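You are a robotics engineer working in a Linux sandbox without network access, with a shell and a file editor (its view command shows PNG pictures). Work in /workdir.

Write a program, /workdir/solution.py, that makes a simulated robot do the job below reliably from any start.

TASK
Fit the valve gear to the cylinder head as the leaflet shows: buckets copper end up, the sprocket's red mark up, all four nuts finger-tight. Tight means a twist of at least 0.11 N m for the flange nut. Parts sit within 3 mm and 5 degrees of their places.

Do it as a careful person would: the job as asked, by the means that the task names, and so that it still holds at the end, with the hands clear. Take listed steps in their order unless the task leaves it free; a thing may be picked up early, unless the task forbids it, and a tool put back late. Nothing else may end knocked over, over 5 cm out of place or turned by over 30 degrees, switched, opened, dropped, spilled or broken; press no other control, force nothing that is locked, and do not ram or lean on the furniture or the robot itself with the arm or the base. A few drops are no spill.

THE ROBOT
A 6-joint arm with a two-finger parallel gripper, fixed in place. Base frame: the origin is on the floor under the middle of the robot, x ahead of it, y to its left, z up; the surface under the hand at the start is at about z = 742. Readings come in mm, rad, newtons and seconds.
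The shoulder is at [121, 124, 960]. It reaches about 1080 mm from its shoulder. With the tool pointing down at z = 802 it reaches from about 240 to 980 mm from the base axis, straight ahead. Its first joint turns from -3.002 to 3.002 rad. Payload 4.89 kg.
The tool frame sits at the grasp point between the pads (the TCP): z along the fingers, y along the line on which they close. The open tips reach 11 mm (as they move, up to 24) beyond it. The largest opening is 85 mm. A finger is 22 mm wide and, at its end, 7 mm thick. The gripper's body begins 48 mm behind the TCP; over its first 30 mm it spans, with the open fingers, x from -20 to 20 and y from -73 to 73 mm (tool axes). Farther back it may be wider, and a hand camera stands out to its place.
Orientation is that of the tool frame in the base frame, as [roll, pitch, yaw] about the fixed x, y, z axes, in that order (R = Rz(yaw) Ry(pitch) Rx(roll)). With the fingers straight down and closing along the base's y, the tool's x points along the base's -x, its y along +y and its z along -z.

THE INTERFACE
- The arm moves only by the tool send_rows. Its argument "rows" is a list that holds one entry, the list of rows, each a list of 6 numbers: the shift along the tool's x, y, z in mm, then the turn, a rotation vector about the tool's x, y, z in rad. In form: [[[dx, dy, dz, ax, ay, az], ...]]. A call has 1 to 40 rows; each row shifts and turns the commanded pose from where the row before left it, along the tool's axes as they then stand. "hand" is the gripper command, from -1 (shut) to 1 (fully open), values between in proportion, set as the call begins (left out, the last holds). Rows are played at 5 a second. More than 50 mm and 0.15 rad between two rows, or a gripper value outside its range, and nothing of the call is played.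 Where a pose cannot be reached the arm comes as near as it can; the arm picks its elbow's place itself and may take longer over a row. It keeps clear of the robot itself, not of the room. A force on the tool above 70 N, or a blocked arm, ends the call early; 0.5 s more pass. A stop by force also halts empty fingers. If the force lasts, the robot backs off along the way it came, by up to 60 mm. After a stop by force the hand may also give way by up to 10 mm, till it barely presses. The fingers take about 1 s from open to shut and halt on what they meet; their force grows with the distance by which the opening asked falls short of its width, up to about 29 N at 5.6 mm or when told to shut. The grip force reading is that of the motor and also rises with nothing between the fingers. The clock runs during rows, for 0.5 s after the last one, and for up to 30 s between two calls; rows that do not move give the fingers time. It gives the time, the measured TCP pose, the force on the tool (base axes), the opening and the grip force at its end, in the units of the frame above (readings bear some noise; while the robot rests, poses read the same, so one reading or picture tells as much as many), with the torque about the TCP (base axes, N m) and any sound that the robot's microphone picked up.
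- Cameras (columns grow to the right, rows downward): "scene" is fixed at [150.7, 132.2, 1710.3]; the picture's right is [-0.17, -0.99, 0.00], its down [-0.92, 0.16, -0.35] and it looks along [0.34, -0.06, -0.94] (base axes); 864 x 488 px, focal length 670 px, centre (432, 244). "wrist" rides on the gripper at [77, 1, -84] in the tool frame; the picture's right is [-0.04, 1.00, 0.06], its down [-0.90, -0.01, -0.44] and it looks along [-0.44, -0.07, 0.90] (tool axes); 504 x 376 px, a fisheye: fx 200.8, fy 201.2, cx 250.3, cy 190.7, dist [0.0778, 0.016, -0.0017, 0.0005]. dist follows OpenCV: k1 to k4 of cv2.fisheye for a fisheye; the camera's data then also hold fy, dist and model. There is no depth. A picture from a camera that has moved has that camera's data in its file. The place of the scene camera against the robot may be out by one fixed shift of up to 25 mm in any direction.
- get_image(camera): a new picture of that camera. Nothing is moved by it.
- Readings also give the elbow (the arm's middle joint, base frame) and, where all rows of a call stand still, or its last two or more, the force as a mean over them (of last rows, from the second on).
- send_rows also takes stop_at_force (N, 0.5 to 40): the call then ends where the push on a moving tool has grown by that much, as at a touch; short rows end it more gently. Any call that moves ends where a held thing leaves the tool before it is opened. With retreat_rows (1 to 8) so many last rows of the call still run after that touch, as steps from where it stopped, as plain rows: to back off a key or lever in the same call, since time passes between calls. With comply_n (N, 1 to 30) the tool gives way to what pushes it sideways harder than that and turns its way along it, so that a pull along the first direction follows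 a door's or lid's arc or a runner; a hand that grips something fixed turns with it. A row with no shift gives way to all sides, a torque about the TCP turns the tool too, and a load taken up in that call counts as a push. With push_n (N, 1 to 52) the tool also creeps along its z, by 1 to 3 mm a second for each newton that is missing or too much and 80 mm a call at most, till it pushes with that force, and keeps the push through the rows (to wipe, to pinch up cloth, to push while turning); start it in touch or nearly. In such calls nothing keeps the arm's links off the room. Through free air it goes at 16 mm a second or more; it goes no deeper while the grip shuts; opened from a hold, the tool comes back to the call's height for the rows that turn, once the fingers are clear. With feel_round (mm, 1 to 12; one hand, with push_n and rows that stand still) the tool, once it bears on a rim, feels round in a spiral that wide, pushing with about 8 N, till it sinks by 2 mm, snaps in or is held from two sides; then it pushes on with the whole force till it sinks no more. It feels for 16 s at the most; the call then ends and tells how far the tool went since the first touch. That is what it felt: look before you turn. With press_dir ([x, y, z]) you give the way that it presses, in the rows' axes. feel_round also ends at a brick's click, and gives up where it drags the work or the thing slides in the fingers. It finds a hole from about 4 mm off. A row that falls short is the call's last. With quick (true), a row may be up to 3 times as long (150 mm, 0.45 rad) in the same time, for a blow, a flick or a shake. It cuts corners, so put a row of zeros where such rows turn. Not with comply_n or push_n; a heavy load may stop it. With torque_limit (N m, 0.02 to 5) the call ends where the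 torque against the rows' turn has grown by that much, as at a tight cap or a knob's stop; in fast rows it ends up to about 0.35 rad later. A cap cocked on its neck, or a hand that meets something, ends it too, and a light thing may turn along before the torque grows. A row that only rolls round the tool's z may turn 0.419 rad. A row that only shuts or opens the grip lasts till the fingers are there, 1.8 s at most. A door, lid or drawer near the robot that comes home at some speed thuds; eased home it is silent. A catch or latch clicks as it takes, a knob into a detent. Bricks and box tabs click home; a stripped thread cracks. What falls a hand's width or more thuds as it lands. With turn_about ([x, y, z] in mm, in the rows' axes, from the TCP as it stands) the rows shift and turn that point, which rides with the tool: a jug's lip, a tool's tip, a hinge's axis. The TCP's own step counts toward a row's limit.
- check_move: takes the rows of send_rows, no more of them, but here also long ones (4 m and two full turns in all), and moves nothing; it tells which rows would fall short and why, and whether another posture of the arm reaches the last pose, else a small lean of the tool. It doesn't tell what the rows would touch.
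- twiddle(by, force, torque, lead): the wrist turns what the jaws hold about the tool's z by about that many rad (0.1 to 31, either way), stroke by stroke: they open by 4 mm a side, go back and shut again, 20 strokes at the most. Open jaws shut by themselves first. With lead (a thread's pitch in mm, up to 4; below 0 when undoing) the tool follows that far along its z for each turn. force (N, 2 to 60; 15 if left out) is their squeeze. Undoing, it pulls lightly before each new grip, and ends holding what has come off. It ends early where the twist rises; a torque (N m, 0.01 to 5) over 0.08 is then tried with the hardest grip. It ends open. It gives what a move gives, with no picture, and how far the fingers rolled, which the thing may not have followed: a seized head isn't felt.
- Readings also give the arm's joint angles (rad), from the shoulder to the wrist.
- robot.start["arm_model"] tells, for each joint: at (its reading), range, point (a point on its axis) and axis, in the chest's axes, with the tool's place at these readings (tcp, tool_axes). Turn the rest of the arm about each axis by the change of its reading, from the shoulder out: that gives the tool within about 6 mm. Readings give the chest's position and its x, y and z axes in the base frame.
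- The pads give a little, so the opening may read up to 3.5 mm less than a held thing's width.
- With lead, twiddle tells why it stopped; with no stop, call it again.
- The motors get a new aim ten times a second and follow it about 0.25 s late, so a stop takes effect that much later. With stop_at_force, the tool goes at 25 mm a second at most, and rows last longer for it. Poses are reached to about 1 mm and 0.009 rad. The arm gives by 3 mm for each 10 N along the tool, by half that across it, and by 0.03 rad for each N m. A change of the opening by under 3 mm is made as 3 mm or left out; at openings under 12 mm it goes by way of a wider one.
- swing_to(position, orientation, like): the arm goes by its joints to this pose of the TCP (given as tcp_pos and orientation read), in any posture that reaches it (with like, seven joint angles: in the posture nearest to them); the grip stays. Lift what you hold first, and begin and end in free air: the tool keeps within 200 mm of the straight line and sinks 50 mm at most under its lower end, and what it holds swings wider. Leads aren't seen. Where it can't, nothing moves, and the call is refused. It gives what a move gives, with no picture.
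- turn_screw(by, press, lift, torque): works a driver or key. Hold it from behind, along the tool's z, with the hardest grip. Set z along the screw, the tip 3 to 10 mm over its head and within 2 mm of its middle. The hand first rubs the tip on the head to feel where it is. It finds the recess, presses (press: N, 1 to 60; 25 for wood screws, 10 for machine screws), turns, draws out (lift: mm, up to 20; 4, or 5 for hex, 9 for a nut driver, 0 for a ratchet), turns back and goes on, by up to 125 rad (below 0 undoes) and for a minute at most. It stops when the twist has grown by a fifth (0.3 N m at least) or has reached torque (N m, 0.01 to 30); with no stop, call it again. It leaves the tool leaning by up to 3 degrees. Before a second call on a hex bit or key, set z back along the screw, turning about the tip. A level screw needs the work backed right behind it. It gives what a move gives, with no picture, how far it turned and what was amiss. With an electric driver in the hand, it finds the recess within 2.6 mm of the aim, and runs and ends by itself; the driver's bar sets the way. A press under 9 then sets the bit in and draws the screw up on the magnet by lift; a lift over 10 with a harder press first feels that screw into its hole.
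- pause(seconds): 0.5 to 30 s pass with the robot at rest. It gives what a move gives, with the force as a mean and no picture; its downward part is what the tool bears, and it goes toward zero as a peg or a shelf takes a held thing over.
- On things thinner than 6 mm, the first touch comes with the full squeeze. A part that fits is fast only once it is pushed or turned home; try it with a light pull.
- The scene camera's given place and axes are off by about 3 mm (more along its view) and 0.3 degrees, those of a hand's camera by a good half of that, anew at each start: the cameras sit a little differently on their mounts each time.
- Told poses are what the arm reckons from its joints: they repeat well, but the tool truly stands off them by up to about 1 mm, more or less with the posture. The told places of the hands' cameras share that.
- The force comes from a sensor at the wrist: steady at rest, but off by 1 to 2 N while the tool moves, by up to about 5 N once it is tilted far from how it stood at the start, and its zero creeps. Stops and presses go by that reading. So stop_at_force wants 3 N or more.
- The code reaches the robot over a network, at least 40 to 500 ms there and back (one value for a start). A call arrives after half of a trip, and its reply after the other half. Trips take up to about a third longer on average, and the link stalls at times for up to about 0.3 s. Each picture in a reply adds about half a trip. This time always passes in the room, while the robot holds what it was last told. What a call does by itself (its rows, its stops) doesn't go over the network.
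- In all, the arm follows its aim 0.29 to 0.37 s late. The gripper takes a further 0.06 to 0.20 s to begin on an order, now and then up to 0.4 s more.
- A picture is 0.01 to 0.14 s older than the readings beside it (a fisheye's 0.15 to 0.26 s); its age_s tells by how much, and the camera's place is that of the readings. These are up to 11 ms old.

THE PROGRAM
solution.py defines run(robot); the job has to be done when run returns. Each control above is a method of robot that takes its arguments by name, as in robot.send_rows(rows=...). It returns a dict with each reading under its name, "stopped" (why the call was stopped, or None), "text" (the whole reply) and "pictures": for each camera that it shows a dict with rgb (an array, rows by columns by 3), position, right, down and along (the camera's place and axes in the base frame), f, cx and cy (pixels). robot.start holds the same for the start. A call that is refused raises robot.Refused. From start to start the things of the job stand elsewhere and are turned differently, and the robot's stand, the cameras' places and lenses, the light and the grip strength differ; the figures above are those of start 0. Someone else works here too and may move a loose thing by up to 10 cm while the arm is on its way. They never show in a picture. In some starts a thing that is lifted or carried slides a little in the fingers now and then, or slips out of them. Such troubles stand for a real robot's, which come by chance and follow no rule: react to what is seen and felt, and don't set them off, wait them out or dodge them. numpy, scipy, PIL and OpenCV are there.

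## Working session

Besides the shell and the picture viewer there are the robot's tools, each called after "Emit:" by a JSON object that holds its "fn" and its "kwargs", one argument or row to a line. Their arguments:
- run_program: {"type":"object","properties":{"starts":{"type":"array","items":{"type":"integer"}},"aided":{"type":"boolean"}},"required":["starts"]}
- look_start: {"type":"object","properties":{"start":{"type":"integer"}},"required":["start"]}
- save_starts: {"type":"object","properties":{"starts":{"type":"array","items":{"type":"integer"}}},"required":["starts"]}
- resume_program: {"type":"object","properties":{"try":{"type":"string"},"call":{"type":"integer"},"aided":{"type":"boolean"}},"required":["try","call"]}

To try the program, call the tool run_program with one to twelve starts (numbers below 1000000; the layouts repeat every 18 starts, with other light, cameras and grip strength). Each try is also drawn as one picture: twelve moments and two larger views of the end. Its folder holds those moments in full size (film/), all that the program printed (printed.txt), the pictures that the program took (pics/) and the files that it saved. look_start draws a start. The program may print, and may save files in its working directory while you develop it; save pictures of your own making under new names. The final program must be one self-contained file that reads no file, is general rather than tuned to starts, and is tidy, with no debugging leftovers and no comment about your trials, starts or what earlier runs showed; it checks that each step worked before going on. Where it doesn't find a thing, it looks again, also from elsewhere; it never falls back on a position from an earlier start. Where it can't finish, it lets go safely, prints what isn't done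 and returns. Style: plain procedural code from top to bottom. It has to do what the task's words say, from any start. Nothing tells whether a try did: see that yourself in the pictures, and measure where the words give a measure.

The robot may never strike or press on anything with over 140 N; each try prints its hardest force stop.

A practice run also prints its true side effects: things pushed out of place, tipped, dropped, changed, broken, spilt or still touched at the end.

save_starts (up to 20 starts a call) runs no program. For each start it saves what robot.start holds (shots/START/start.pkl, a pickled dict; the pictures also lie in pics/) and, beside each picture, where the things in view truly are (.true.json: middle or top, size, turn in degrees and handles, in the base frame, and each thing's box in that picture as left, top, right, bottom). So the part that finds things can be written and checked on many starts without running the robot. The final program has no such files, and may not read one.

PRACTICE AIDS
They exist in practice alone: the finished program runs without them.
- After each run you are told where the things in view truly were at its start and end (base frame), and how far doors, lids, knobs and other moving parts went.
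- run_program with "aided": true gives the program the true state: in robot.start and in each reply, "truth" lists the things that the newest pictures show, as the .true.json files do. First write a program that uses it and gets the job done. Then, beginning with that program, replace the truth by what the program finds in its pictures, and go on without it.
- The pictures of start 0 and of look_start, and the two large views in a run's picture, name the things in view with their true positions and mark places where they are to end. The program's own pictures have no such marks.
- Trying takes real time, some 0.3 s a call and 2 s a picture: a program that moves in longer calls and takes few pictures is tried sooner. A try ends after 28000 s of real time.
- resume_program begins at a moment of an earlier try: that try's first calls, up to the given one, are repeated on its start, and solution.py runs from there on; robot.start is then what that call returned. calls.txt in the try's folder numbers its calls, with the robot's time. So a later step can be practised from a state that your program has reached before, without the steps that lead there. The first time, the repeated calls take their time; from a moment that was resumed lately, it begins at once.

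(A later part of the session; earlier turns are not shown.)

```bash
cd /workdir && cat src/c_arm.py src/d_find.py
```

```text
# ---------------------------------------------------------------- the arm

DOWN = turn(z=PI / 2) @ turn(y=PI)  # fingers down and closing along x, camera toward the robot
TRAVEL = 105.0                      # height of the TCP that clears the studs
LANE = 45.0                         # up to this y the hand may turn without meeting a leaflet
STILL = [0.0] * 6


class Trouble(Exception):
    """A step did not work."""


def note(job, reply):
    tool = shift(*reply["tcp_pos"])
    tool[:3, :3] = Rotation.from_euler("xyz", reply["orientation"]).as_matrix()
    job.tool, job.gap = inv(job.bench) @ tool, reply["finger_gap"]


def outward(job, pose):
    return (pose[:3, 3] - carried(inv(job.bench), job.pivot)) * [1, 1, 0]


def easy_heading(job, pose):
    """The hand's heading at which the last joint stands in the middle of its range."""
    x, y, _ = outward(job, pose)
    return np.arctan2(-x, y) - np.arcsin(min(133 / np.hypot(x, y), 1))


def posture(job, pose):
    """A tool pose as position, lean and heading, the heading within the last joint's range."""
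    lean = unit(np.cross([0, 0, -1], pose[:3, 2])) * np.arccos(np.clip(-pose[2, 2], -1, 1))
    level = turn(*-lean) @ pose @ inv(DOWN)
    easy = easy_heading(job, pose)
    return np.r_[pose[:3, 3], lean[:2], easy + (np.arctan2(level[1, 0], level[0, 0]) - easy + PI) % (2 * PI) - PI]


def steps_through(job, poses, stride, spin=0.14):
    """The poses, with as many between them as keep each step within the stride and the spin."""
    steps = poses[:1]
    for pose in poses[1:]:
        start, end = posture(job, steps[-1]), posture(job, pose)
        way = end - start
        count = int(max(norm(way[:3]) / stride, (norm(way[3:5]) + abs(way[5])) / spin)) + 1
        steps += [shift(x, y, z) @ turn(lean_x, lean_y) @ turn(z=heading) @ DOWN
                  for x, y, z, lean_x, lean_y, heading in np.linspace(start, end, count + 1)[1:]]
    return steps


def rows_through(job, poses, stride, spin=0.14):
    steps = steps_through(job, [job.tool, *poses], stride, spin)
    return [np.r_[step[:3, 3], turn_of(step)].tolist() for step in inv(steps[:-1]) @ steps[1:]]


def play(job, rows, **options):
    """Sends the rows. Returns whether a touch, if one was asked for, ended them."""
    for first in range(0, len(rows), 40):
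        reply = job.robot.send_rows(rows=[rows[first:first + 40]], **options)
        note(job, reply)
        if reply["stopped"] and "as much as was asked" in reply["stopped"]:
            return True
        if reply["stopped"]:
            raise Trouble(reply["stopped"])
    return False


def move(job, poses, stride=45.0, **options):
    if play(job, rows_through(job, poses, stride) + [STILL] * 2, **options):
        raise Trouble("the hand met something")
    if norm(job.tool[:3, 3] - poses[-1][:3, 3]) > 15:
        raise Trouble("the arm fell short")


def creep(job, way, stride, force):
    """Shifts the hand without turning it. Returns whether it met that force."""
    count = int(norm(way) / stride) + 1
    return play(job, [[*(np.array(way) @ job.tool[:3, :3] / count).tolist(), 0, 0, 0]] * count, stop_at_force=force)


def can_reach(job, poses):
    return "would fall short" not in job.robot.check_move(rows=[rows_through(job, poses, 120, 0.45)[:40]])


def settle(job, pose, point):
    """The arm stops a little off its aim: brings a point of the tool frame right over its place."""
    for within in (0.4, 0.45, 0.5, 0.6, 0.7, 0.8):
        miss = carried(pose - job.tool, point) * [1, 1, 0]
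        if norm(miss) < within:
            return
        if creep(job, miss - 0.25 * unit(miss), 5, 8):
            raise Trouble("the hand met something")


def hand_for(gap):
    return float(min(gap / 42.5 - 1, 1))


def set_gap(job, gap):
    note(job, job.robot.send_rows(rows=[[STILL]], hand=hand_for(gap)))


def raised(pose, height=TRAVEL):
    """The pose lifted to the height, and further where the hand leans."""
    return shift(z=max(height + 60 * (1 + pose[2, 2]) - pose[2, 3], 0)) @ pose


def in_lane(pose):
    return shift(y=min(LANE - pose[1, 3], 0)) @ pose


def route(start, end, height=TRAVEL):
    """Straight up, then across to above the end, turning only in the lane."""
    start, end = raised(start, height), raised(end, height)
    if norm(start[:2, 3] - end[:2, 3]) < 25 and norm(turn_of(inv(start) @ end)) < 0.3:
        return [start, end]
    return [start] + [in_lane(stop) for stop in (start, end) if stop[1, 3] > LANE] + [end]


def clearance(points, tool, gap, *loads):
    """The least distance from the points to the hand, its camera, the wrist and the boxes of loads."""
    boxes = np.vstack([hand_boxes(gap), (30, 104, -28, 28, -135, -76), (-55, 55, -55, 55, -310, -150), *loads])
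    lows, highs = boxes[:, 0::2], boxes[:, 1::2]
    local = carried(inv(tool), points)
    local = local[((local > lows.min(0) - 20) & (local < highs.max(0) + 20)).all(1), None]
    beyond = np.maximum(lows - local, local - highs)
    return (norm(np.maximum(beyond, 0), axis=2) + np.minimum(beyond.max(2), 0)).min(initial=20)


def room(points, tool, gap):
    """The hand's clearance at a pose and on its way there."""
    above = raised(tool)
    stops = [tool + share * (above - tool) for share in (0, 0.15, 0.4, 1)] + [(above + in_lane(above)) / 2, in_lane(above)]
    return min([clearance(points, stop, gap) for stop in stops] + [carried(tool, (104, 0, -76))[2] - TABLE])


def look(job):
    picture = job.robot.get_image(camera="wrist")["pictures"]["wrist"]
    view = make_view(picture, job.bench @ job.tool, job.gap, job.gains)
    return dict(view, eye=inv(job.bench) @ view["eye"] @ job.camera_fix, tool=job.tool)


def viewpoint(x, y, z, heading=0.0, tilt=0.0):
    """The tool pose that puts the hand's camera at about this place."""
    return shift(x, y, z) @ turn(z=heading) @ DOWN @ turn(y=tilt) @ shift(-80, 0, 83)


def look_from(job, pose):
    move(job, [raised(job.tool), pose] if job.tool[2, 3] < TRAVEL - 3 else [pose], hand=1)
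    return look(job)


# ---------------------------------------------------------------- finding things

AREA = (-420, 460, -242, 260)
WIDE_AREA = (-560, 480, -242, 300)
# Places for the camera: x, y and the hand's heading.
SURVEY = [(40, -160, 0), (290, -150, 0), (290, 0, 0), (230, 100, 1.5), (50, 100, 1.5), (-130, 100, 1.5),
          (40, 10, 0), (-230, 10, 0), (-230, -150, 0)]
SECOND_SURVEY = [(-420, -150, 0), (-420, 0, 0), (-280, 90, -1.5), (-40, 110, -1.5), (150, 110, -1.5),
                 (420, -20, 0), (400, -150, 0), (170, -90, 0), (-90, -90, 0)]
HEAD_SURVEY = [(60, -80, 0), (-60, -80, 0), (-140, 0, -1.5), (-50, 0, -1.5), (50, 0, 1.5), (140, 0, 1.5)]

# The ways in which a thing can lie on a level face, the right way up first,
# each with the angle through which it has to turn before it looks the same again.
RESTS = {
    "holder": [(SAME, PI)],
    "cradle": [(SAME, PI)],
    "camshaft": [(shift(z=34), 2 * PI), (shift(z=18) @ turn(y=-0.08), 2 * PI)],
    "pipe": [(shift(z=33), PI), (shift(z=5.3) @ turn(x=1.53), 2 * PI)],
    "cap": [(shift(z=9), PI), (shift(z=8) @ turn(y=PI / 2), 2 * PI), (shift(z=9) @ turn(y=PI), PI)],
    "bucket": [(shift(z=13.5), 0), (shift(z=13) @ turn(y=PI / 2), 2 * PI), (shift(z=13.5) @ turn(y=PI), 0)],
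    "nut": [(shift(z=7), 0), (shift(z=7.4) @ turn(y=1.73), 2 * PI), (shift(z=7) @ turn(y=PI), 0)],
}
ROUND = ("bucket", "nut")
LEAST_MATCH = {"head": 0.42, "leaflet": 0.35, "holder": 0.35, "cradle": 0.2, "camshaft": 0.33,
               "pipe": 0.28, "cap": 0.4, "bucket": 0.34, "nut": 0.33}
SURE = {"camshaft": 0.66, "pipe": 0.8, "cap": 0.85, "bucket": 0.69, "nut": 0.76}


def screens(job, but=None):
    return [solid for thing in job.things if thing is not but for solid in posed(thing.pose, SHAPES[thing.kind])["solids"]]


def outline_points(kind, pose):
    return carried(pose, SHAPES[kind]["edges"][:, 0])


def obstacles(job, but=None):
    points = np.vstack(job.clutter + [outline_points(thing.kind, thing.pose) for thing in job.things if thing is not but])
    return points[np.unique(np.round(points / 4), axis=0, return_index=True)[1]]


def nearest_views(views, pose, count):
    return sorted(views, key=lambda view: norm(view["eye"][:3, 3] - pose[:3, 3]))[:count]


def around(spot, reach):
    return np.repeat(spot[:2], 2) + np.array([-1, 1, -1, 1]) * reach


def head_in(view, area):
    poses = [fit([view], "head", pose, [5, 5, 15, 0, 0, 0.05], reaches=(6, 5, 4, 3, 2))
             for pose in sweep([view], "head", SAME, area, 5, cell=2.5)]
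    best = max(poses, key=lambda pose: match([view], "head", pose), default=None)
    return best if poses and match([view], "head", best) > LEAST_MATCH["head"] else None


def rebase(job, frame):
    job.bench, job.tool = job.bench @ frame, inv(frame) @ job.tool


def find_head(job):
    """Looks for the head where the scene camera shows it, then all over the bench."""
    scene = make_view(job.robot.start["pictures"]["scene"])
    guess = head_in(dict(scene, eye=inv(job.bench) @ scene["eye"]), (-800, 800, 50, 850))
    places = [turn(z=bearing) @ shift(y=540) for bearing in (0, -0.45, -0.9, -1.35, 0.45, 0.9, 1.35)]
    for place in places if guess is None else [guess] + places:
        move(job, [raised(job.tool, 310), place @ viewpoint(0, -110, 393)])
        head = head_in(look(job), around(place[:2, 3], 260))
        if head is not None:
            return rebase(job, head)
    raise Trouble("the cylinder head is not to be seen")


def calibrate(job):
    """Measures the head's pose, the camera's seat on the hand and the colour of the light."""
    move(job, [viewpoint(0, -80, 393)])
    views = [look_from(job, viewpoint(*spot)) for spot in (
        (0, -60, 290), (0, -10, 190), (-20, 0, 190, -1.57), (-90, 0, 170, -1.57, -0.3),
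        (20, 0, 190, 1.57), (90, 0, 170, 1.57, -0.3), (0, -140, 200))]

    def arrange(values):
        return [(dict(view, eye=view["eye"] @ nudge(values[6:])), nudge(values)) for view in views]

    values = adjust(arrange, "head", [5, 5, 10, 0.002, 0.002, 0.05, 4, 4, 4, 0.01, 0.01, 0.01],
                    reaches=(7, 6, 5, 4, 3, 3, 2, 1.5, 1.5, 1.5))
    if min(match([view], "head", pose) for view, pose in arrange(values)) < LEAST_MATCH["head"]:
        raise Trouble("the pictures of the head do not agree")
    view, head = arrange(values)[0]
    grey = sample(view["rgb"], project(view, carried(head, level_grid((-8, 8, -30, 30), 4, 0)))).mean((0, 1))
    job.gains, job.camera_fix = grey.mean() / grey, nudge(values[6:])
    rebase(job, head)
    job.things = [SimpleNamespace(kind="head", pose=SAME, loose=False)]


def roll_by_mark(views, pose):
    """The camshaft's pose, rolled so that its red mark lies where the pictures show red."""
    poses = [pose @ turn(x=roll) for roll in np.arange(-PI, PI, 0.06)]
    bar = np.array([(x, 0, z) for x in (105.5, 113.5) for z in (14, 20, 26)])
    red = [sum(likeness(sample(view["rgb"], project(view, carried(rolled, bar))), RED).sum() for view in views)
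           for rolled in poses]
    return poses[np.argmax(np.roll(red, 1) + red + np.roll(red, -1))]


def is_upright(pose):
    return pose[2, 2] > 0.7


def underside(kind, pose):
    return outline_points(kind, pose)[:, 2].min()


def looseness(kind, pose, resting=True):
    """How far a thing's pose may be off: less so where it rests on a face of known height."""
    if kind == "camshaft":
        return [3, 3, 5, 0.1, 0.1, 0.05]
    spin = 0 if kind in ROUND and abs(pose[2, 2]) > 0.99 else 0.1
    return [3, 3, 0.5, 0.01, 0.01, spin] if resting else [3, 3, 4, 0.2, 0.2, spin]


def smooth_back(views, pose):
    """How evenly lit a cap's upper face is between its holes: not so where the groove lies on top."""
    spots = carried(pose, level_grid((-3, 4, -15, 16), 3, 9))
    shades = [np.ptp(np.log(sample(view["rgb"], project(view, spots)).sum((1, 2)) + 1)) for view in views]
    return np.clip(1.7 - 8 * np.median(shades), 0, 1)


def merit(views, kind, pose, solids):
    """How sure it is that the thing lies there; zero where its edges or its colours are missing."""
    edges = match(views, kind, pose, solids)
    colour = smooth_back(views, pose) if kind == "cap" and is_upright(pose) else colour_match(views, kind, pose)
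    colour_shows = kind in ("nut", "pipe") or (kind == "bucket" and is_upright(pose))
    on_bench = pose[1, 3] > AREA[2] and underside(kind, pose) > TABLE - (20 if kind == "camshaft" else 5)
    if edges < LEAST_MATCH[kind] or (colour_shows and colour < 0.25) or not on_bench:
        return 0.0
    return edges + 0.3 * colour


def overlaps(job, kind, pose):
    """Whether a thing at this pose would reach well into one that is already known."""
    points = outline_points(kind, pose)[::5]
    core = points + 3 * unit(points.mean(0) - points)
    core = core[core[:, 2] >= np.median(core[:, 2])]
    inside = [(core @ planes[:, :3].T < planes[:, 3] + 1).all(1) for planes in screens(job)]
    twins = [thing for thing in job.things if thing.kind == kind and apart(thing.pose, pose) < 14]
    return np.any(inside, 0).mean() > 0.25 or bool(twins)


def guesses(views, kind, area, rests, levels=(TABLE,), count=12):
    """Rough poses at which a thing of this kind may lie in the area."""
    cell = 2.0 if kind in ("camshaft", "cradle", "holder") else 1.5
    poses = [pose for level in levels for rest, span in rests
             for pose in sweep(views, kind, shift(z=level) @ rest, area, count, (0, span), cell)]
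    return poses + [shift(z=PLATE - TABLE) @ pose for pose in poses if (abs(pose[:3, 3] - [0, 0, -40]) < [125, 62, 9]).all()]


def surest(things):
    return sorted(things, key=lambda thing: -thing.score)


def sightings(job, views, kind, poses, resting=True):
    """The things that the pictures bear out near the poses, the surest first."""
    solids, things = screens(job), []
    for pose in poses:
        if not overlaps(job, kind, pose):
            near = nearest_views(views, pose, 3 if resting else 5)
            pose = roll_by_mark(near, pose) if kind == "camshaft" else pose
            if not resting:
                pose = fit(near, kind, pose, looseness(kind, pose, False), solids, (7, 6, 5))
            pose = fit(near, kind, pose, looseness(kind, pose, resting), solids)
            things.append(SimpleNamespace(kind=kind, pose=pose, score=merit(near, kind, pose, solids), loose=kind in SEATS))
    things = surest(thing for thing in things if thing.score and not overlaps(job, kind, thing.pose))
    return [thing for i, thing in enumerate(things) if all(apart(thing.pose, other.pose) > 12 for other in things[:i])]


def apart(pose, other):
    return norm((pose - other)[:3, 3])


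def is_unmoved(thing, old):
    return thing.kind == old.kind and apart(thing.pose, old.pose) < 4 and thing.pose[:3, 2] @ old.pose[:3, 2] > 0.9


def close_views(job, kind, pose):
    """Pictures of a place from four sides, taken as low as the hand has room."""
    points, views = np.vstack([obstacles(job), outline_points(kind, pose)]), []
    x, y, z = pose[:3, 3]
    for heading in easy_heading(job, pose) + np.array([2.3, 0.8, -0.8, -2.3, 0]):
        tools = [shift(x, min(y, 140), z + height) @ turn(z=heading) @ DOWN for height in (55, 100, 150, 250)]
        tools = [tool for tool in tools if room(points, tool, 85) > 9]
        if tools and len(views) < 4 and can_reach(job, route(job.tool, tools[0]) + tools[:1]):
            move(job, route(job.tool, tools[0]) + tools[:1], hand=1)
            views.append(look(job))
    return views


def tumbled(job, views, kind, area):
    """Rough poses of a part that may lie anyhow in the area, also aslant or on top of something."""
    slants = [turn(*tilt) @ rest for rest, _ in RESTS[kind] for tilt in circle(0.15 if kind == "camshaft" else 0.4, corners=6)]
    rests = RESTS[kind] + [(shift(z=-underside(kind, pose)) @ pose, 2 * PI) for pose in slants]
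    levels = [TABLE, TABLE + 11] + [0, 8.5, 22, 40] * bool((np.array(area) * [1, -1, 1, -1] < [97, 97, 53, 53]).all())
    poses = [pose for view in views for pose in guesses([view], kind, area, rests, levels, 1)]
    solids = screens(job)
    return sorted((pose for pose in poses if not overlaps(job, kind, pose)),
                  key=lambda pose: -match(views, kind, pose, solids) - 0.3 * colour_match(views, kind, pose))[:60]


def examine(job, kind, pose):
    """Looks closely for a part near the pose. Returns a list with the part, if it is there."""
    views = close_views(job, kind, pose)
    if not views:
        return []
    area = around(pose[:2, 3], 110 if kind == "camshaft" else 30)
    things = sightings(job, views, kind, [pose] + tumbled(job, views, kind, area), False)[:1]
    # Much the same outline shows when the part lies on another of its sides.
    poses = [thing.pose @ turn(y=over) for thing in things for over in (-PI / 2, PI / 2, PI)]
    things = surest(things + sightings(job, views, kind, poses, False))
    return [thing for thing in things[:1] if thing.score > SURE[kind] - 0.13]


def chart_surroundings(job, views):
    """Notes what the hand has to keep clear of: fixtures, leaflets and the neighbours' things."""
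    for kind in ("holder", "cradle"):
        job.things += sightings(job, views, kind, guesses(views, kind, AREA, RESTS[kind], count=6))[:1]
    job.clutter = [block(-97, 97, -55, -41, -40, -6)["edges"][:, 0]]
    for area in ((-800, -380, 60, 280), (-250, 250, 60, 280), (330, 800, 40, 280)):
        for pose in sweep(views, "leaflet", shift(z=TABLE), area, 1, (-0.6, 0.6), 3):
            near = nearest_views(views, pose, 3)
            pose = fit(near, "leaflet", pose, [5, 5, 0, 0, 0, 0.05])
            if match(near, "leaflet", pose) > LEAST_MATCH["leaflet"]:
                job.things.append(SimpleNamespace(kind="leaflet", pose=pose, loose=False))
                sheet = carried(LEAFLET_LEAN, level_grid((-210, 211, 0, 301), 15, 0))
                props = [sheet[:, [0, -1]] * [1, 1 - share, 1] + [0, 200 * share, 0] for share in (0.25, 0.5, 0.75, 1)]
                job.clutter.append(carried(pose, np.hstack([sheet, *props]).reshape(-1, 3)))
    area = (-560, 620, -250, 160)
    gaudy = (abs(tints(from_above(views, area, 4, TABLE + 25))) > 0.65).astype(np.uint8)
    gaudy = cv2.morphologyEx(gaudy, cv2.MORPH_OPEN, np.ones((11, 11)))
    job.clutter.append(level_grid(area, 4, TABLE + 32)[cv2.morphologyEx(gaudy, cv2.MORPH_GRADIENT, np.ones((2, 2))) > 0])


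def missing(job, kind):
    return len(SEATS[kind]) - sum(thing.kind == kind for thing in job.things)


def admit(job, kind, leads):
    """Examines one lead after another for missing parts. A doubtful find counts only if no sure one follows."""
    doubtful = []
    for pose in leads:
        if missing(job, kind):
            for thing in examine(job, kind, pose):
                (job.things if thing.score > SURE[kind] else doubtful).append(thing)
    job.things += [thing for thing in surest(doubtful)[:1] if missing(job, kind) and not overlaps(job, kind, thing.pose)]


def without_parts(job, view):
    """The view with a picture that is 0 on the known parts and 1 elsewhere."""
    mask = np.ones(view["clear"].shape, np.float32)
    for thing in job.things:
        if thing.kind in SEATS:
            for pixel in project(view, outline_points(thing.kind, thing.pose)).astype(int).tolist():
                cv2.circle(mask, pixel, 3, 0, -1)
    return dict(view, rgb=mask)


def changed_spots(job, views):
    """The places where something lies that was not there at first and is not known, the plainest first."""
    then, now, unknown = [cv2.GaussianBlur(from_above(some[:len(SURVEY)], WIDE_AREA, 3, TABLE + 8), (0, 0), 0.8)
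                          for some in (job.first_views, views, [without_parts(job, view) for view in views])]
    then, now = np.log(then + 20), np.log(now + 20)
    ground = cv2.medianBlur((40 * now).astype(np.uint8), 21) / np.float32(40)
    change = np.minimum(abs(now - then - cv2.blur(now - then, (31, 31))).max(2), abs(now - ground).max(2))
    change = cv2.GaussianBlur(change * unknown, (0, 0), 2)
    peaks = (change == cv2.dilate(change, np.ones((15, 15)))) & (change > 0.08)
    return level_grid(WIDE_AREA, 3, TABLE + 15)[peaks][np.argsort(-change[peaks])]


def leads_on_head(job, kind):
    """Poses at which a part may lie in the head's corners, which the survey does not see into."""
    views = [look_from(job, viewpoint(x, y, 190, heading)) for x, y, heading in HEAD_SURVEY]
    poses = [seat @ turn(y=over) for seat in SEATS[kind] for over in (0, PI)]
    poses += tumbled(job, views, kind, (-130, 130, -70, 70))
    return [thing.pose for thing in sightings(job, views, kind, poses, False)[:3]]


def survey(job, wanted):
    """Finds the parts that are not fitted yet, and searches on if one of the wanted kind has fallen."""
    before = [thing for thing in job.things if thing.loose]
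    untouched = [thing for thing in before if thing is not job.part]
    places = SURVEY + SECOND_SURVEY * (job.mishaps > 1)
    views = [look_from(job, viewpoint(x, y, 230, heading)) for x, y, heading in places]
    job.things = [thing for thing in job.things if not thing.loose]
    first, leads = not job.first_views, {kind: [] for kind in SEATS}
    if first:
        job.first_views = views
        chart_surroundings(job, views)
    for kind in ("camshaft", "pipe", "cap", "bucket", "nut"):
        rests = RESTS[kind][:2 if kind == "camshaft" else 1] if missing(job, kind) else []
        poses = guesses(views, kind, AREA, rests, count=10 * len(SEATS[kind]))
        for thing in sightings(job, views, kind, poses + [old.pose for old in before if old.kind == kind]):
            # The nuts beyond this job's end of the bench belong to the gearbox.
            foreign = kind == "nut" and thing.pose[0, 3] < -290
            if foreign or not missing(job, kind) or overlaps(job, kind, thing.pose):
                continue
            if (first and thing.score > SURE[kind] - 0.05) or any(is_unmoved(thing, old) for old in untouched):
                job.things.append(thing)
            elif len(leads[kind]) < missing(job, kind) + 1:
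                leads[kind].append(thing.pose)
    for kind in sorted(SEATS, key=lambda kind: kind == wanted):
        leads[kind] += [old.pose for old in untouched if old.kind == kind and not overlaps(job, kind, old.pose)]
        if kind == wanted and missing(job, kind):
            leads[kind] += leads_on_head(job, kind) if job.mishaps > 1 else []
            leads[kind] += [shift(*spot) for spot in changed_spots(job, views)[:3 + 2 * job.mishaps]]
        admit(job, kind, leads[kind])
```

```bash
cd /workdir && cat src/e_work.py
```

```text
# ---------------------------------------------------------------- choosing a grip

# The parts' places, in the leaflet's order.
SEATS = {
    "bucket": [shift(x, 0, -5) for x in BORES],
    "pipe": [shift(0, 44.3, 15)],
    "camshaft": [shift(0, 0, 22)],
    "cap": [shift(x, 0, 31) for x in (-50, 50)],
    "nut": [shift(x, y, 47) for x, y in STUDS],
}
# How high above its seat a part first meets the head, and how high it is let go.
ENTRY = {"bucket": (18.5, 5), "pipe": (14, 0), "camshaft": (9, 0), "cap": (30, 5), "nut": (12, 7)}

# The ways to pinch a part, first the one that it is fitted by: the hand's pose there in the
# part's frame, the part's width and how far the fingertips go past that point.
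ACROSS_Y, ACROSS_Z = turn(z=PI / 2) @ DOWN, turn(y=PI / 2) @ DOWN
PINCHES = {
    "bucket": [(ACROSS_Y, 26, -1.5), (ACROSS_Y, 26, 4), (ACROSS_Z, 27, 4)],
    "pipe": [(shift(z=22) @ ACROSS_Y, 12, 7), (shift(z=-5) @ DOWN, 46, 4), (shift(z=22) @ ACROSS_Z, 14, 3)],
    "camshaft": [(shift(x=5) @ ACROSS_Y, 14.6, 7)],
    "cap": [(DOWN, 16, 1), (shift(z=2) @ ACROSS_Y, 66, 3), (shift(y=20) @ ACROSS_Z, 18, 3)],
    "nut": [(ACROSS_Y, 13.8, 2.5), (ACROSS_Y, 15, 2), (ACROSS_Z, 14, 3)],
}
SPARE = 11.0  # how much wider than the part the jaws open


def roll_of(pose):
    return np.arctan2(pose[2, 1], pose[2, 2])


def on_head(pose, margin=0):
    return (abs(pose[:2, 3] - [0, 6]) + margin < [97, 47]).all()


def stances(thing):
    """Poses that look the same as the thing's own; the x axis of a fallen round part points down."""
    pose, is_round = thing.pose, thing.kind in ROUND
    if abs(pose[2, 2]) > 0.99 and thing.kind != "camshaft":
        return [pose @ turn(z=spin) for spin in np.arange(0, 2 * PI, PI / 12 if is_round else PI)]
    return [pose @ turn(z=is_round * np.arctan2(-pose[2, 1], -pose[2, 0]))]


def awkwardness(job, points, tool, gap):
    """A cost for a tool pose: little room, a far turn, a lean, the wrist near the robot, a failure there."""
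    if tool[2, 2] > -0.54 or abs(tool[2, 1]) > 0.5:
        return np.inf
    off_heading = abs(posture(job, tool)[5] - easy_heading(job, tool))
    if off_heading > 2.7:
        return np.inf
    space = room(points, tool, gap)
    crowding = max(330 - norm(outward(job, tool @ shift(z=-300))), 0)
    failures = sum(apart(tool, bad) < 10 and norm(turn_of(inv(bad) @ tool)) < 0.3 for bad in job.bad_grips)
    return (30 * np.exp(-space / 3) + 100 * max(0.5 - space, 0) + off_heading ** 2 + 30 * (1 + tool[2, 2])
            + crowding + 50 * failures)


def ways(job, thing, pinches, pitches, goals):
    """The ways to carry the thing to one of the goals, which are pairs of a pose and a cost."""
    points, poses, found = obstacles(job, thing), stances(thing), []
    floor = max(underside(thing.kind, thing.pose), 0 if on_head(thing.pose) else TABLE)
    for pinch, width, depth in pinches:
        for grip in [pinch @ turn(y=pitch) @ turn(z=flip) for pitch in pitches for flip in (0, PI)]:
            tips = poses[0] @ grip
            if tips[2, 2] > -0.54:
                continue
            sides = (0, -7, 7) if len(pitches) > 1 and tips[2, 2] < -0.985 else (0,)
            short = max(depth + (tips[2, 3] - 11 * abs(tips[2, 0]) - floor - 1.2) / tips[2, 2], 0)
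            takes = [(pose, grip @ shift(side, 0, depth - short - finger_reach(width))) for pose in poses for side in sides]
            taking = [awkwardness(job, points, pose @ grip, width + SPARE) for pose, grip in takes]
            taking += 2 * abs(np.tile(sides, len(poses)))
            if min(taking) < np.inf:
                pose, grip = takes[np.argmin(taking)]
                giving = [awkwardness(job, points, goal @ grip, width + 8) + cost for goal, cost in goals]
                found.append(SimpleNamespace(cost=min(taking) + min(giving) + 4 * short, grip=grip, width=width,
                                             pose=pose, goal=goals[np.argmin(giving)][0]))
    return found


def ways_to_seat(job, thing, seat):
    kind = thing.kind
    pinch, width, depth = PINCHES[kind][0]
    seat = shift(z=ENTRY[kind][1]) @ seat
    goals = [seat @ turn(z=spin) for spin in np.arange(0, 2 * PI, PI / 2 if kind == "nut" else PI)]
    if kind == "camshaft":
        pinch, goals = turn(x=-roll_of(thing.pose)) @ pinch, [seat @ turn(x=roll_of(thing.pose))]
    found = ways(job, thing, [(pinch, width, depth)], [0], [(goal, 0) for goal in goals])
    for way in found:
        # The camera sees the held camshaft best with the sprocket on its side.
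        way.cost += 20 * (kind == "camshaft" and way.grip[0, 0] < 0)
    return found


def free_spots(job, thing):
    """Three places on the bench that are far from everything and from one another."""
    spots = level_grid((-270, 251, -140, 21), 10, TABLE).reshape(-1, 3)
    space, chosen = cKDTree(obstacles(job, thing)[:, :2]).query(spots[:, :2])[0], []
    for _ in range(3):
        chosen.append(spots[space.argmax()])
        space[norm(spots - chosen[-1], axis=1) < 100] = 0
    return chosen


def righting_cost(job, points, pose, gap):
    """How awkward it will be to take a lying part aslant from its top end, so as to stand it up."""
    if abs(pose[2, 2]) > 0.5:
        return 0
    tool = shift(*pose[:3, 3]) @ turn(z=np.arctan2(-pose[0, 2], pose[1, 2])) @ turn(x=-0.7) @ DOWN @ shift(z=-22)
    return min(100, *[awkwardness(job, points, tool @ turn(z=flip), gap) for flip in (0, PI)])


def ways_aside(job, thing):
    """The ways to set the thing down in the open, as nearly the right way up as can be."""
    kind, points = thing.kind, obstacles(job, thing)
    rests = [rest for rest, _ in RESTS[kind][kind == "pipe":]] + [shift(z=9) @ turn(y=0.3)] * (kind == "nut")
    poses = [shift(*spot) @ turn(z=heading) @ rest
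             for spot in free_spots(job, thing) for heading in np.arange(0, 2 * PI, PI / 4) for rest in rests]
    if kind == "pipe":
        poses += [holder.pose @ turn(z=heading) @ RESTS[kind][0][0]
                  for holder in job.things if holder.kind == "holder" for heading in (0, PI)]
    # The more often the part was set down already, the more a step toward upright is worth.
    worth = 150 + 70 * job.detours
    goals = [(pose, worth * (min(thing.pose[2, 2] + 1, 1) - pose[2, 2]) + righting_cost(job, points, pose, PINCHES[kind][1][1] + SPARE))
             for pose in poses]
    pitches = np.arange(-4, 5, 2) if thing.pose[2, 2] > 0.99 else np.arange(32)
    found = ways(job, thing, PINCHES[kind][kind in ROUND:], pitches * PI / 16, goals)
    for way in found:
        # To aim the pipe's legs at their holes, the camera has to see them from above.
        way.cost += 50 * (kind == "pipe" and is_upright(way.goal) and (way.goal @ way.grip)[2, 0] < 0)
    return found


def ways_to_drag(job, thing):
    """The ways to slide a hemmed-in thing toward more room, with the shut fingertips on its top."""
    points, heights = obstacles(job, thing), outline_points(thing.kind, thing.pose)[:, 2]
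    walls, start = cKDTree(points[points[:, 2] > heights.min() + 4, :2]), thing.pose[:2, 3]
    slides = []
    for slide in np.vstack([circle(12), circle(20), circle(28)]):
        space = walls.query(start + np.linspace(0, 1, 8)[:, None] * slide)[0]
        if on_head(shift(*slide) @ thing.pose, 5) == on_head(thing.pose):
            slides.append((6 * max(25 - space[-1], 0) + 30 * max(min(space[0], 9) - space.min(), 0), *slide))
    found = []
    for heading in np.arange(0, 2 * PI, PI / 6):
        for x, y in [(0, 0), *oblong(-7, 7, -3, 3)]:
            tool = shift(*start, heights.max()) @ turn(z=heading) @ DOWN @ shift(x, y, -finger_reach(0))
            taking = awkwardness(job, points, tool, 0) + abs(x)
            found += [SimpleNamespace(cost=cost + taking + awkwardness(job, points, shift(dx, dy) @ tool, 0), width=0,
                                      grip=inv(thing.pose) @ tool, pose=thing.pose, goal=shift(dx, dy) @ thing.pose)
                      for cost, dx, dy in sorted(slides)[:5]]
    return found


def best_way(job, found):
    for way in sorted(found, key=lambda way: way.cost)[:12]:
        take, give = way.pose @ way.grip, way.goal @ way.grip
        if way.cost < 1000 and can_reach(job, route(job.tool, take) + [take] + route(take, give) + [give]):
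            return way
    return None


def plan(job, thing, seat):
    """Chooses how to take the thing. Returns that way, and whether it leads to the seat."""
    best = direct = best_way(job, ways_to_seat(job, thing, seat))
    if thing.kind != "camshaft" and (not direct or direct.cost > 80):
        aside = best_way(job, ways_aside(job, thing))
        if aside and (not direct or aside.cost + 50 < direct.cost):
            best = aside
        if not best or job.mishaps == 4 or room(obstacles(job, thing), best.pose @ best.grip, best.width + SPARE) < -1:
            best = best_way(job, ways_to_drag(job, thing)) or best
    if not best:
        raise Trouble(f"there is no way to take the {thing.kind}")
    return best, best is direct


# ---------------------------------------------------------------- handling parts

def lower(job, tool, stride, force):
    """Goes straight down to the tool pose's height. Returns whether it met that force."""
    return creep(job, (0, 0, (tool - job.tool)[2, 3]), stride, force)


def hand_view(job):
    """A picture of the hand's camera, placed in the tool frame."""
    view = look(job)
    return dict(view, eye=inv(job.tool) @ view["eye"])


def check_hold(job, kind, width):
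    if abs(job.gap - width) > (2.0 if width == PINCHES[kind][0][1] else 2.8):
        raise Trouble(f"the jaws do not hold the {kind} as they should")


def pick(job, thing, way):
    """Grips the thing, watching it on the way down. Returns its pose in the tool frame."""
    kind, solids, views = thing.kind, screens(job, thing), []
    move(job, route(job.tool, way.pose @ way.grip), hand=hand_for(way.width + SPARE))
    for height in (36, 26):
        views.append(look(job))
        way.pose = fit(views, kind, way.pose, looseness(kind, way.pose), solids)
        in_sight = len(edges_seen(views[-1], kind, way.pose, solids)) > 30
        if in_sight and match(views[-1:], kind, way.pose, solids) < LEAST_MATCH[kind] * (1 if is_upright(way.pose) else 0.5):
            raise Trouble(f"the {kind} is not where it was")
        tool = way.pose @ way.grip
        move(job, [shift(z=height) @ tool], 5, stop_at_force=8)
    settle(job, tool, (0, 0, 20))
    if lower(job, tool, 1.5, 5) and job.tool[2, 3] > tool[2, 3] + 2.5:
        raise Trouble(f"the fingers met something beside the {kind}")
    set_gap(job, 0)
    check_hold(job, kind, way.width)
    held = inv(way.grip)
    held[[0, 2], 3] = (inv(job.tool) @ way.pose)[[0, 2], 3]
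    return fit([hand_view(job)], kind, held, [0.7, 0.3, 0.3, 0.003, 0.01, 0.003])


def held_now(job, kind, held):
    """How the part sits in the fingers by now: it may have slid down or swung between the pads."""
    view, pads = hand_view(job), shift(z=finger_reach(job.gap) - 6)
    edges = edges_seen(view, kind, held, ())
    tries = [(shift(*-slide * job.tool[2, :3] * [1, 0, 1]) @ pads @ turn(y=swing) @ inv(pads) @ held,
              0.006 * abs(slide) + 0.3 * abs(swing))
             for slide in np.arange(-3, 13, 0.75) for swing in np.linspace(-0.24, 0.24, 25)]
    held = max(tries, key=lambda pair: agreement(view, pair[0], edges).mean() - pair[1])[0]
    # Held across its two legs, the pipe can also turn askew.
    askew = 0.04 if kind == "pipe" and job.gap > 30 else 0.003
    return fit([view], kind, held, [0.3 if kind in ROUND else 1, 0.3, 2, askew, 0.015, askew], reaches=(3, 2, 1.5, 1.5))


def low_route(job, kind, held, end):
    """A route for a held part that climbs no higher than it has to, to clear what stands in its way."""
    points, corners = obstacles(job, job.part), outline_points(kind, held)
    load = np.c_[corners.min(0), corners.max(0)].ravel()
    stops = steps_through(job, route(job.tool, end, TRAVEL + 35 * (kind == "pipe")), 25)
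    sinks = np.zeros(len(stops))
    for i, stop in enumerate(stops):
        for sink in np.linspace(0, underside(kind, stop @ held) - TABLE - 35, 14):
            if clearance(points, shift(z=-sink) @ stop, job.gap, load) < 14:
                break
            sinks[i] = sink
    sinks = np.maximum(np.minimum.accumulate(sinks), np.minimum.accumulate(sinks[::-1])[::-1])
    return [shift(z=14) @ job.tool] + [shift(z=-sinks[max(i - 1, 0):i + 2].min()) @ stop for i, stop in enumerate(stops)]


def bring(job, kind, way, held, height):
    """Carries the part to this height over the way's goal. Returns how it is held there."""
    over = shift(z=height + 14) @ way.goal @ inv(held)
    if norm((job.tool - over)[:2, 3]) < 8 and norm(turn_of(inv(job.tool) @ over)) < 0.1:
        move(job, [shift(z=(over - job.tool)[2, 3]) @ job.tool, over], 10)
    else:
        move(job, low_route(job, kind, held, over) + [over], 25)
    check_hold(job, kind, way.width)
    held = held_now(job, kind, held)
    tool = way.goal @ inv(held)
    move(job, [shift(z=height) @ tool], 4, stop_at_force=10)
    settle(job, tool, carried(inv(tool), [*way.goal[:2, 3], underside(kind, way.goal)]))
    return held


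def peck(job, tool):
    """Tries the places round the tool pose with light touches, for a hold that is too weak to push with."""
    for x, y in [(0, 0), *circle(1, corners=4), (0, 2), (0, -2)]:
        settle(job, shift(x, y) @ tool, (0, 0, 20))
        lower(job, tool, 1, 3.5)
        if job.tool[2, 3] - tool[2, 3] < 4.5:
            return
        creep(job, (0, 0, 4), 2, 8)


def insert(job, kind, way, held):
    """Lowers the part into its holes or onto its studs, feeling for them where it meets a rim."""
    entry, release = ENTRY[kind]
    # A camshaft that is rolled far stands on its lobes, a little above its seat.
    leeway = 3 + 2.5 * (not is_upright(way.goal)) if kind in ("nut", "camshaft") else 4.5
    for attempt in range(5):
        held = bring(job, kind, way, held, entry - release + 4)
        tool = way.goal @ inv(held)
        if kind == "camshaft":
            lower(job, tool, 1, 7 + 2 * attempt)
        elif way.width != PINCHES[kind][0][1]:
            peck(job, tool)
        elif lower(job, shift(z=-4 * (kind == "nut")) @ tool, 1, 4):
            note(job, job.robot.send_rows(rows=[[STILL] * 2], push_n=9, feel_round=4, press_dir=(-job.tool[2, :3]).tolist()))
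        elif kind == "nut":
            continue
        if job.tool[2, 3] - tool[2, 3] < leeway:
            return check_hold(job, kind, way.width)
    raise Trouble(f"the {kind} does not go in")


def set_down(job, kind, way, held):
    if kind == "pipe" and is_upright(way.goal):
        return insert(job, kind, way, held)
    held = bring(job, kind, way, held, 8)
    lower(job, shift(z=-2) @ way.goal @ inv(held), 0.6, 3.5)


def transfer(job, thing, way, seat):
    """Takes the part to the seat, or without one to the way's goal. If that fails, puts it back."""
    job.bad_grips.append(way.pose @ way.grip)
    held = pick(job, thing, way)
    job.bad_grips.pop()
    try:
        if seat is None:
            set_down(job, thing.kind, way, held)
        elif thing.kind != "nut" or apart(way.pose, seat) > 9:
            insert(job, thing.kind, way, held)
    except Trouble:
        if abs(job.gap - way.width) < 4:
            way.goal = way.pose
            set_down(job, thing.kind, way, held)
        raise


def drag(job, way):
    tool, slide = way.pose @ way.grip, (way.goal - way.pose)[:3, 3]
    move(job, route(job.tool, tool), hand=-1)
    move(job, [shift(z=15) @ tool], 5, stop_at_force=8)
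    if not lower(job, shift(z=-5) @ tool, 1, 3) or job.tool[2, 3] > tool[2, 3] + 5:
        job.bad_grips.append(tool)
        raise Trouble("the fingertips did not come down on the part")
    play(job, [[*(slide @ job.tool[:3, :3] / 16).tolist(), 0, 0, 0]] * 16, push_n=4)


def let_go(job, lift=30):
    set_gap(job, job.gap + 8)
    move(job, [shift(z=lift) @ job.tool], 8)


def tighten(job):
    """Runs the nut down. A weak grip slips early, so the twist asked for falls toward what is needed."""
    for torque in (0.17, 0.17, 0.17, 0.15, 0.135, 0.135, 0.125, 0.125):
        reply = job.robot.twiddle(by=25, force=15, torque=torque, lead=1.25)
        note(job, reply)
        if "rose to the torque" in reply["text"]:
            return
        if job.gap < 5:
            break
    raise Trouble("the nut does not get tight")


def press_home(job, kind, seat):
    """Presses on the part with shut fingers, and tells by their height whether it is seated."""
    top = outline_points(kind, seat)[:, 2].max() + finger_reach(0)
    tool = shift(*seat[:2, 3], top) @ turn(z=posture(job, job.tool)[5]) @ DOWN
    move(job, [shift(z=24) @ tool], 8, hand=-1)
    touched = lower(job, shift(z=-5) @ tool, 1.2, 6)
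    print("   press", kind, touched, round(job.tool[2, 3] - top, 1))
    seated = touched and abs(job.tool[2, 3] - top) < 2.7
    move(job, [raised(job.tool)], 20)
    if not seated:
        raise Trouble(f"the {kind} is not in its seat")


def time_camshaft(job, thing):
    """Checks that the camshaft lies in its seat, and turns it by the sprocket until the mark is up."""
    seat, solids = SEATS["camshaft"][0], screens(job, thing)
    for _ in range(9):
        views = [look_from(job, viewpoint(*spot)) for spot in ((190, 0, 170, 1.57), (90, -70, 175))]
        thing.pose = fit(views, "camshaft", roll_by_mark(views, seat), [1, 0.5, 2, 0.1, 0.03, 0.005], solids)
        roll = roll_of(thing.pose)
        print("   timing", thing.pose[:3, 3], round(np.degrees(roll), 1), round(merit(views, "camshaft", thing.pose, solids), 2))
        if not merit(views, "camshaft", thing.pose, solids) or apart(thing.pose, seat) > (3 if abs(roll) < 1 else 4.5):
            raise Trouble("the camshaft is not in its seat")
        if abs(roll) < 0.03:
            return
        tools = [seat @ turn(x=lean) @ shift(109.5 + thing.pose[0, 3], 0, 13 + finger_reach(0)) @ DOWN
                 for lean in np.linspace(0.5, -0.5, 9) * np.clip(roll, -1, 1)]
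        move(job, route(job.tool, tools[0]), hand=hand_for(19))
        move(job, [tools[0]], 5, stop_at_force=8)
        set_gap(job, 0)
        move(job, [tool @ inv(tools[0]) @ job.tool for tool in tools[1:]], 4)
        let_go(job)
    raise Trouble("the sprocket's mark does not stay up")


def fit_one(job, kind):
    """Takes one loose part of the kind to its seat, or a step toward where it can be taken from."""
    loose = [thing for thing in job.things if thing.kind == kind and thing.loose]
    if not loose:
        raise Trouble(f"no {kind} is to be seen")
    # A part that lies on the head is in the way and comes first, then those that stand upright.
    thing = job.part = max(loose, key=lambda thing: 4 * (thing.pose[2, 3] > -15) + thing.pose[2, 2] + thing.score)
    seats = open_seats(job, kind)
    seat = next((seat for seat in seats if norm((seat - thing.pose)[:2, 3]) < 3), seats[0])
    way, direct = plan(job, thing, seat)
    if way.width:
        transfer(job, thing, way, seat if direct else None)
        if direct and kind == "nut":
            tighten(job)
        let_go(job)
    else:
        drag(job, way)
    job.detours = 0 if direct else job.detours + 1
    if not direct:
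        job.things = [other for other in job.things if other is not thing]
        job.things += examine(job, kind, way.goal)
        return
    if kind == "camshaft":
        time_camshaft(job, thing)
    else:
        press_home(job, kind, seat)
    thing.pose, thing.loose = seat, False


def open_seats(job, kind):
    return [seat for seat in SEATS[kind]
            if not any(thing.kind == kind and not thing.loose and apart(thing.pose, seat) < 5 for thing in job.things)]


def fit_all(job, kind):
    """Fills all seats of a kind, looking the bench over again after each mishap."""
    for _ in range(30):
        try:
            if job.mishaps or missing(job, kind):
                survey(job, kind)
            fit_one(job, kind)
            job.mishaps = 0
        except (Trouble, job.robot.Refused) as trouble:
            print(f"Trying again: {trouble}")
            job.mishaps += 1
            let_go(job)
        if not open_seats(job, kind):
            return
        if job.mishaps > 5:
            break
    raise Trouble(f"a {kind} could not be fitted")


def run(robot):
    start = robot.start
    job = SimpleNamespace(robot=robot, bench=shift(z=742 - TABLE) @ turn(z=-PI / 2), camera_fix=SAME, gains=1.0,
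                          pivot=np.add(start["chest position"], start["arm_model"]["point"][0]),
                          things=[], clutter=[], first_views=[], part=None, bad_grips=[], detours=0, mishaps=0)
    note(job, start)
    try:
        find_head(job)
        calibrate(job)
        for kind in SEATS:
            fit_all(job, kind)
        time_camshaft(job, next(thing for thing in job.things if thing.kind == "camshaft"))
        print("The valve gear is fitted.")
    except (Trouble, robot.Refused) as trouble:
        undone = [f"{len(open_seats(job, kind))} x {kind}" for kind in SEATS if open_seats(job, kind)]
        print(f"Stopped: {trouble}. Not fitted: {', '.join(undone) or 'nothing'}.")
    try:
        move(job, [raised(job.tool, 280)], hand=1)
    except (Trouble, robot.Refused) as trouble:
        print(f"The hand could not be drawn back: {trouble}")
```

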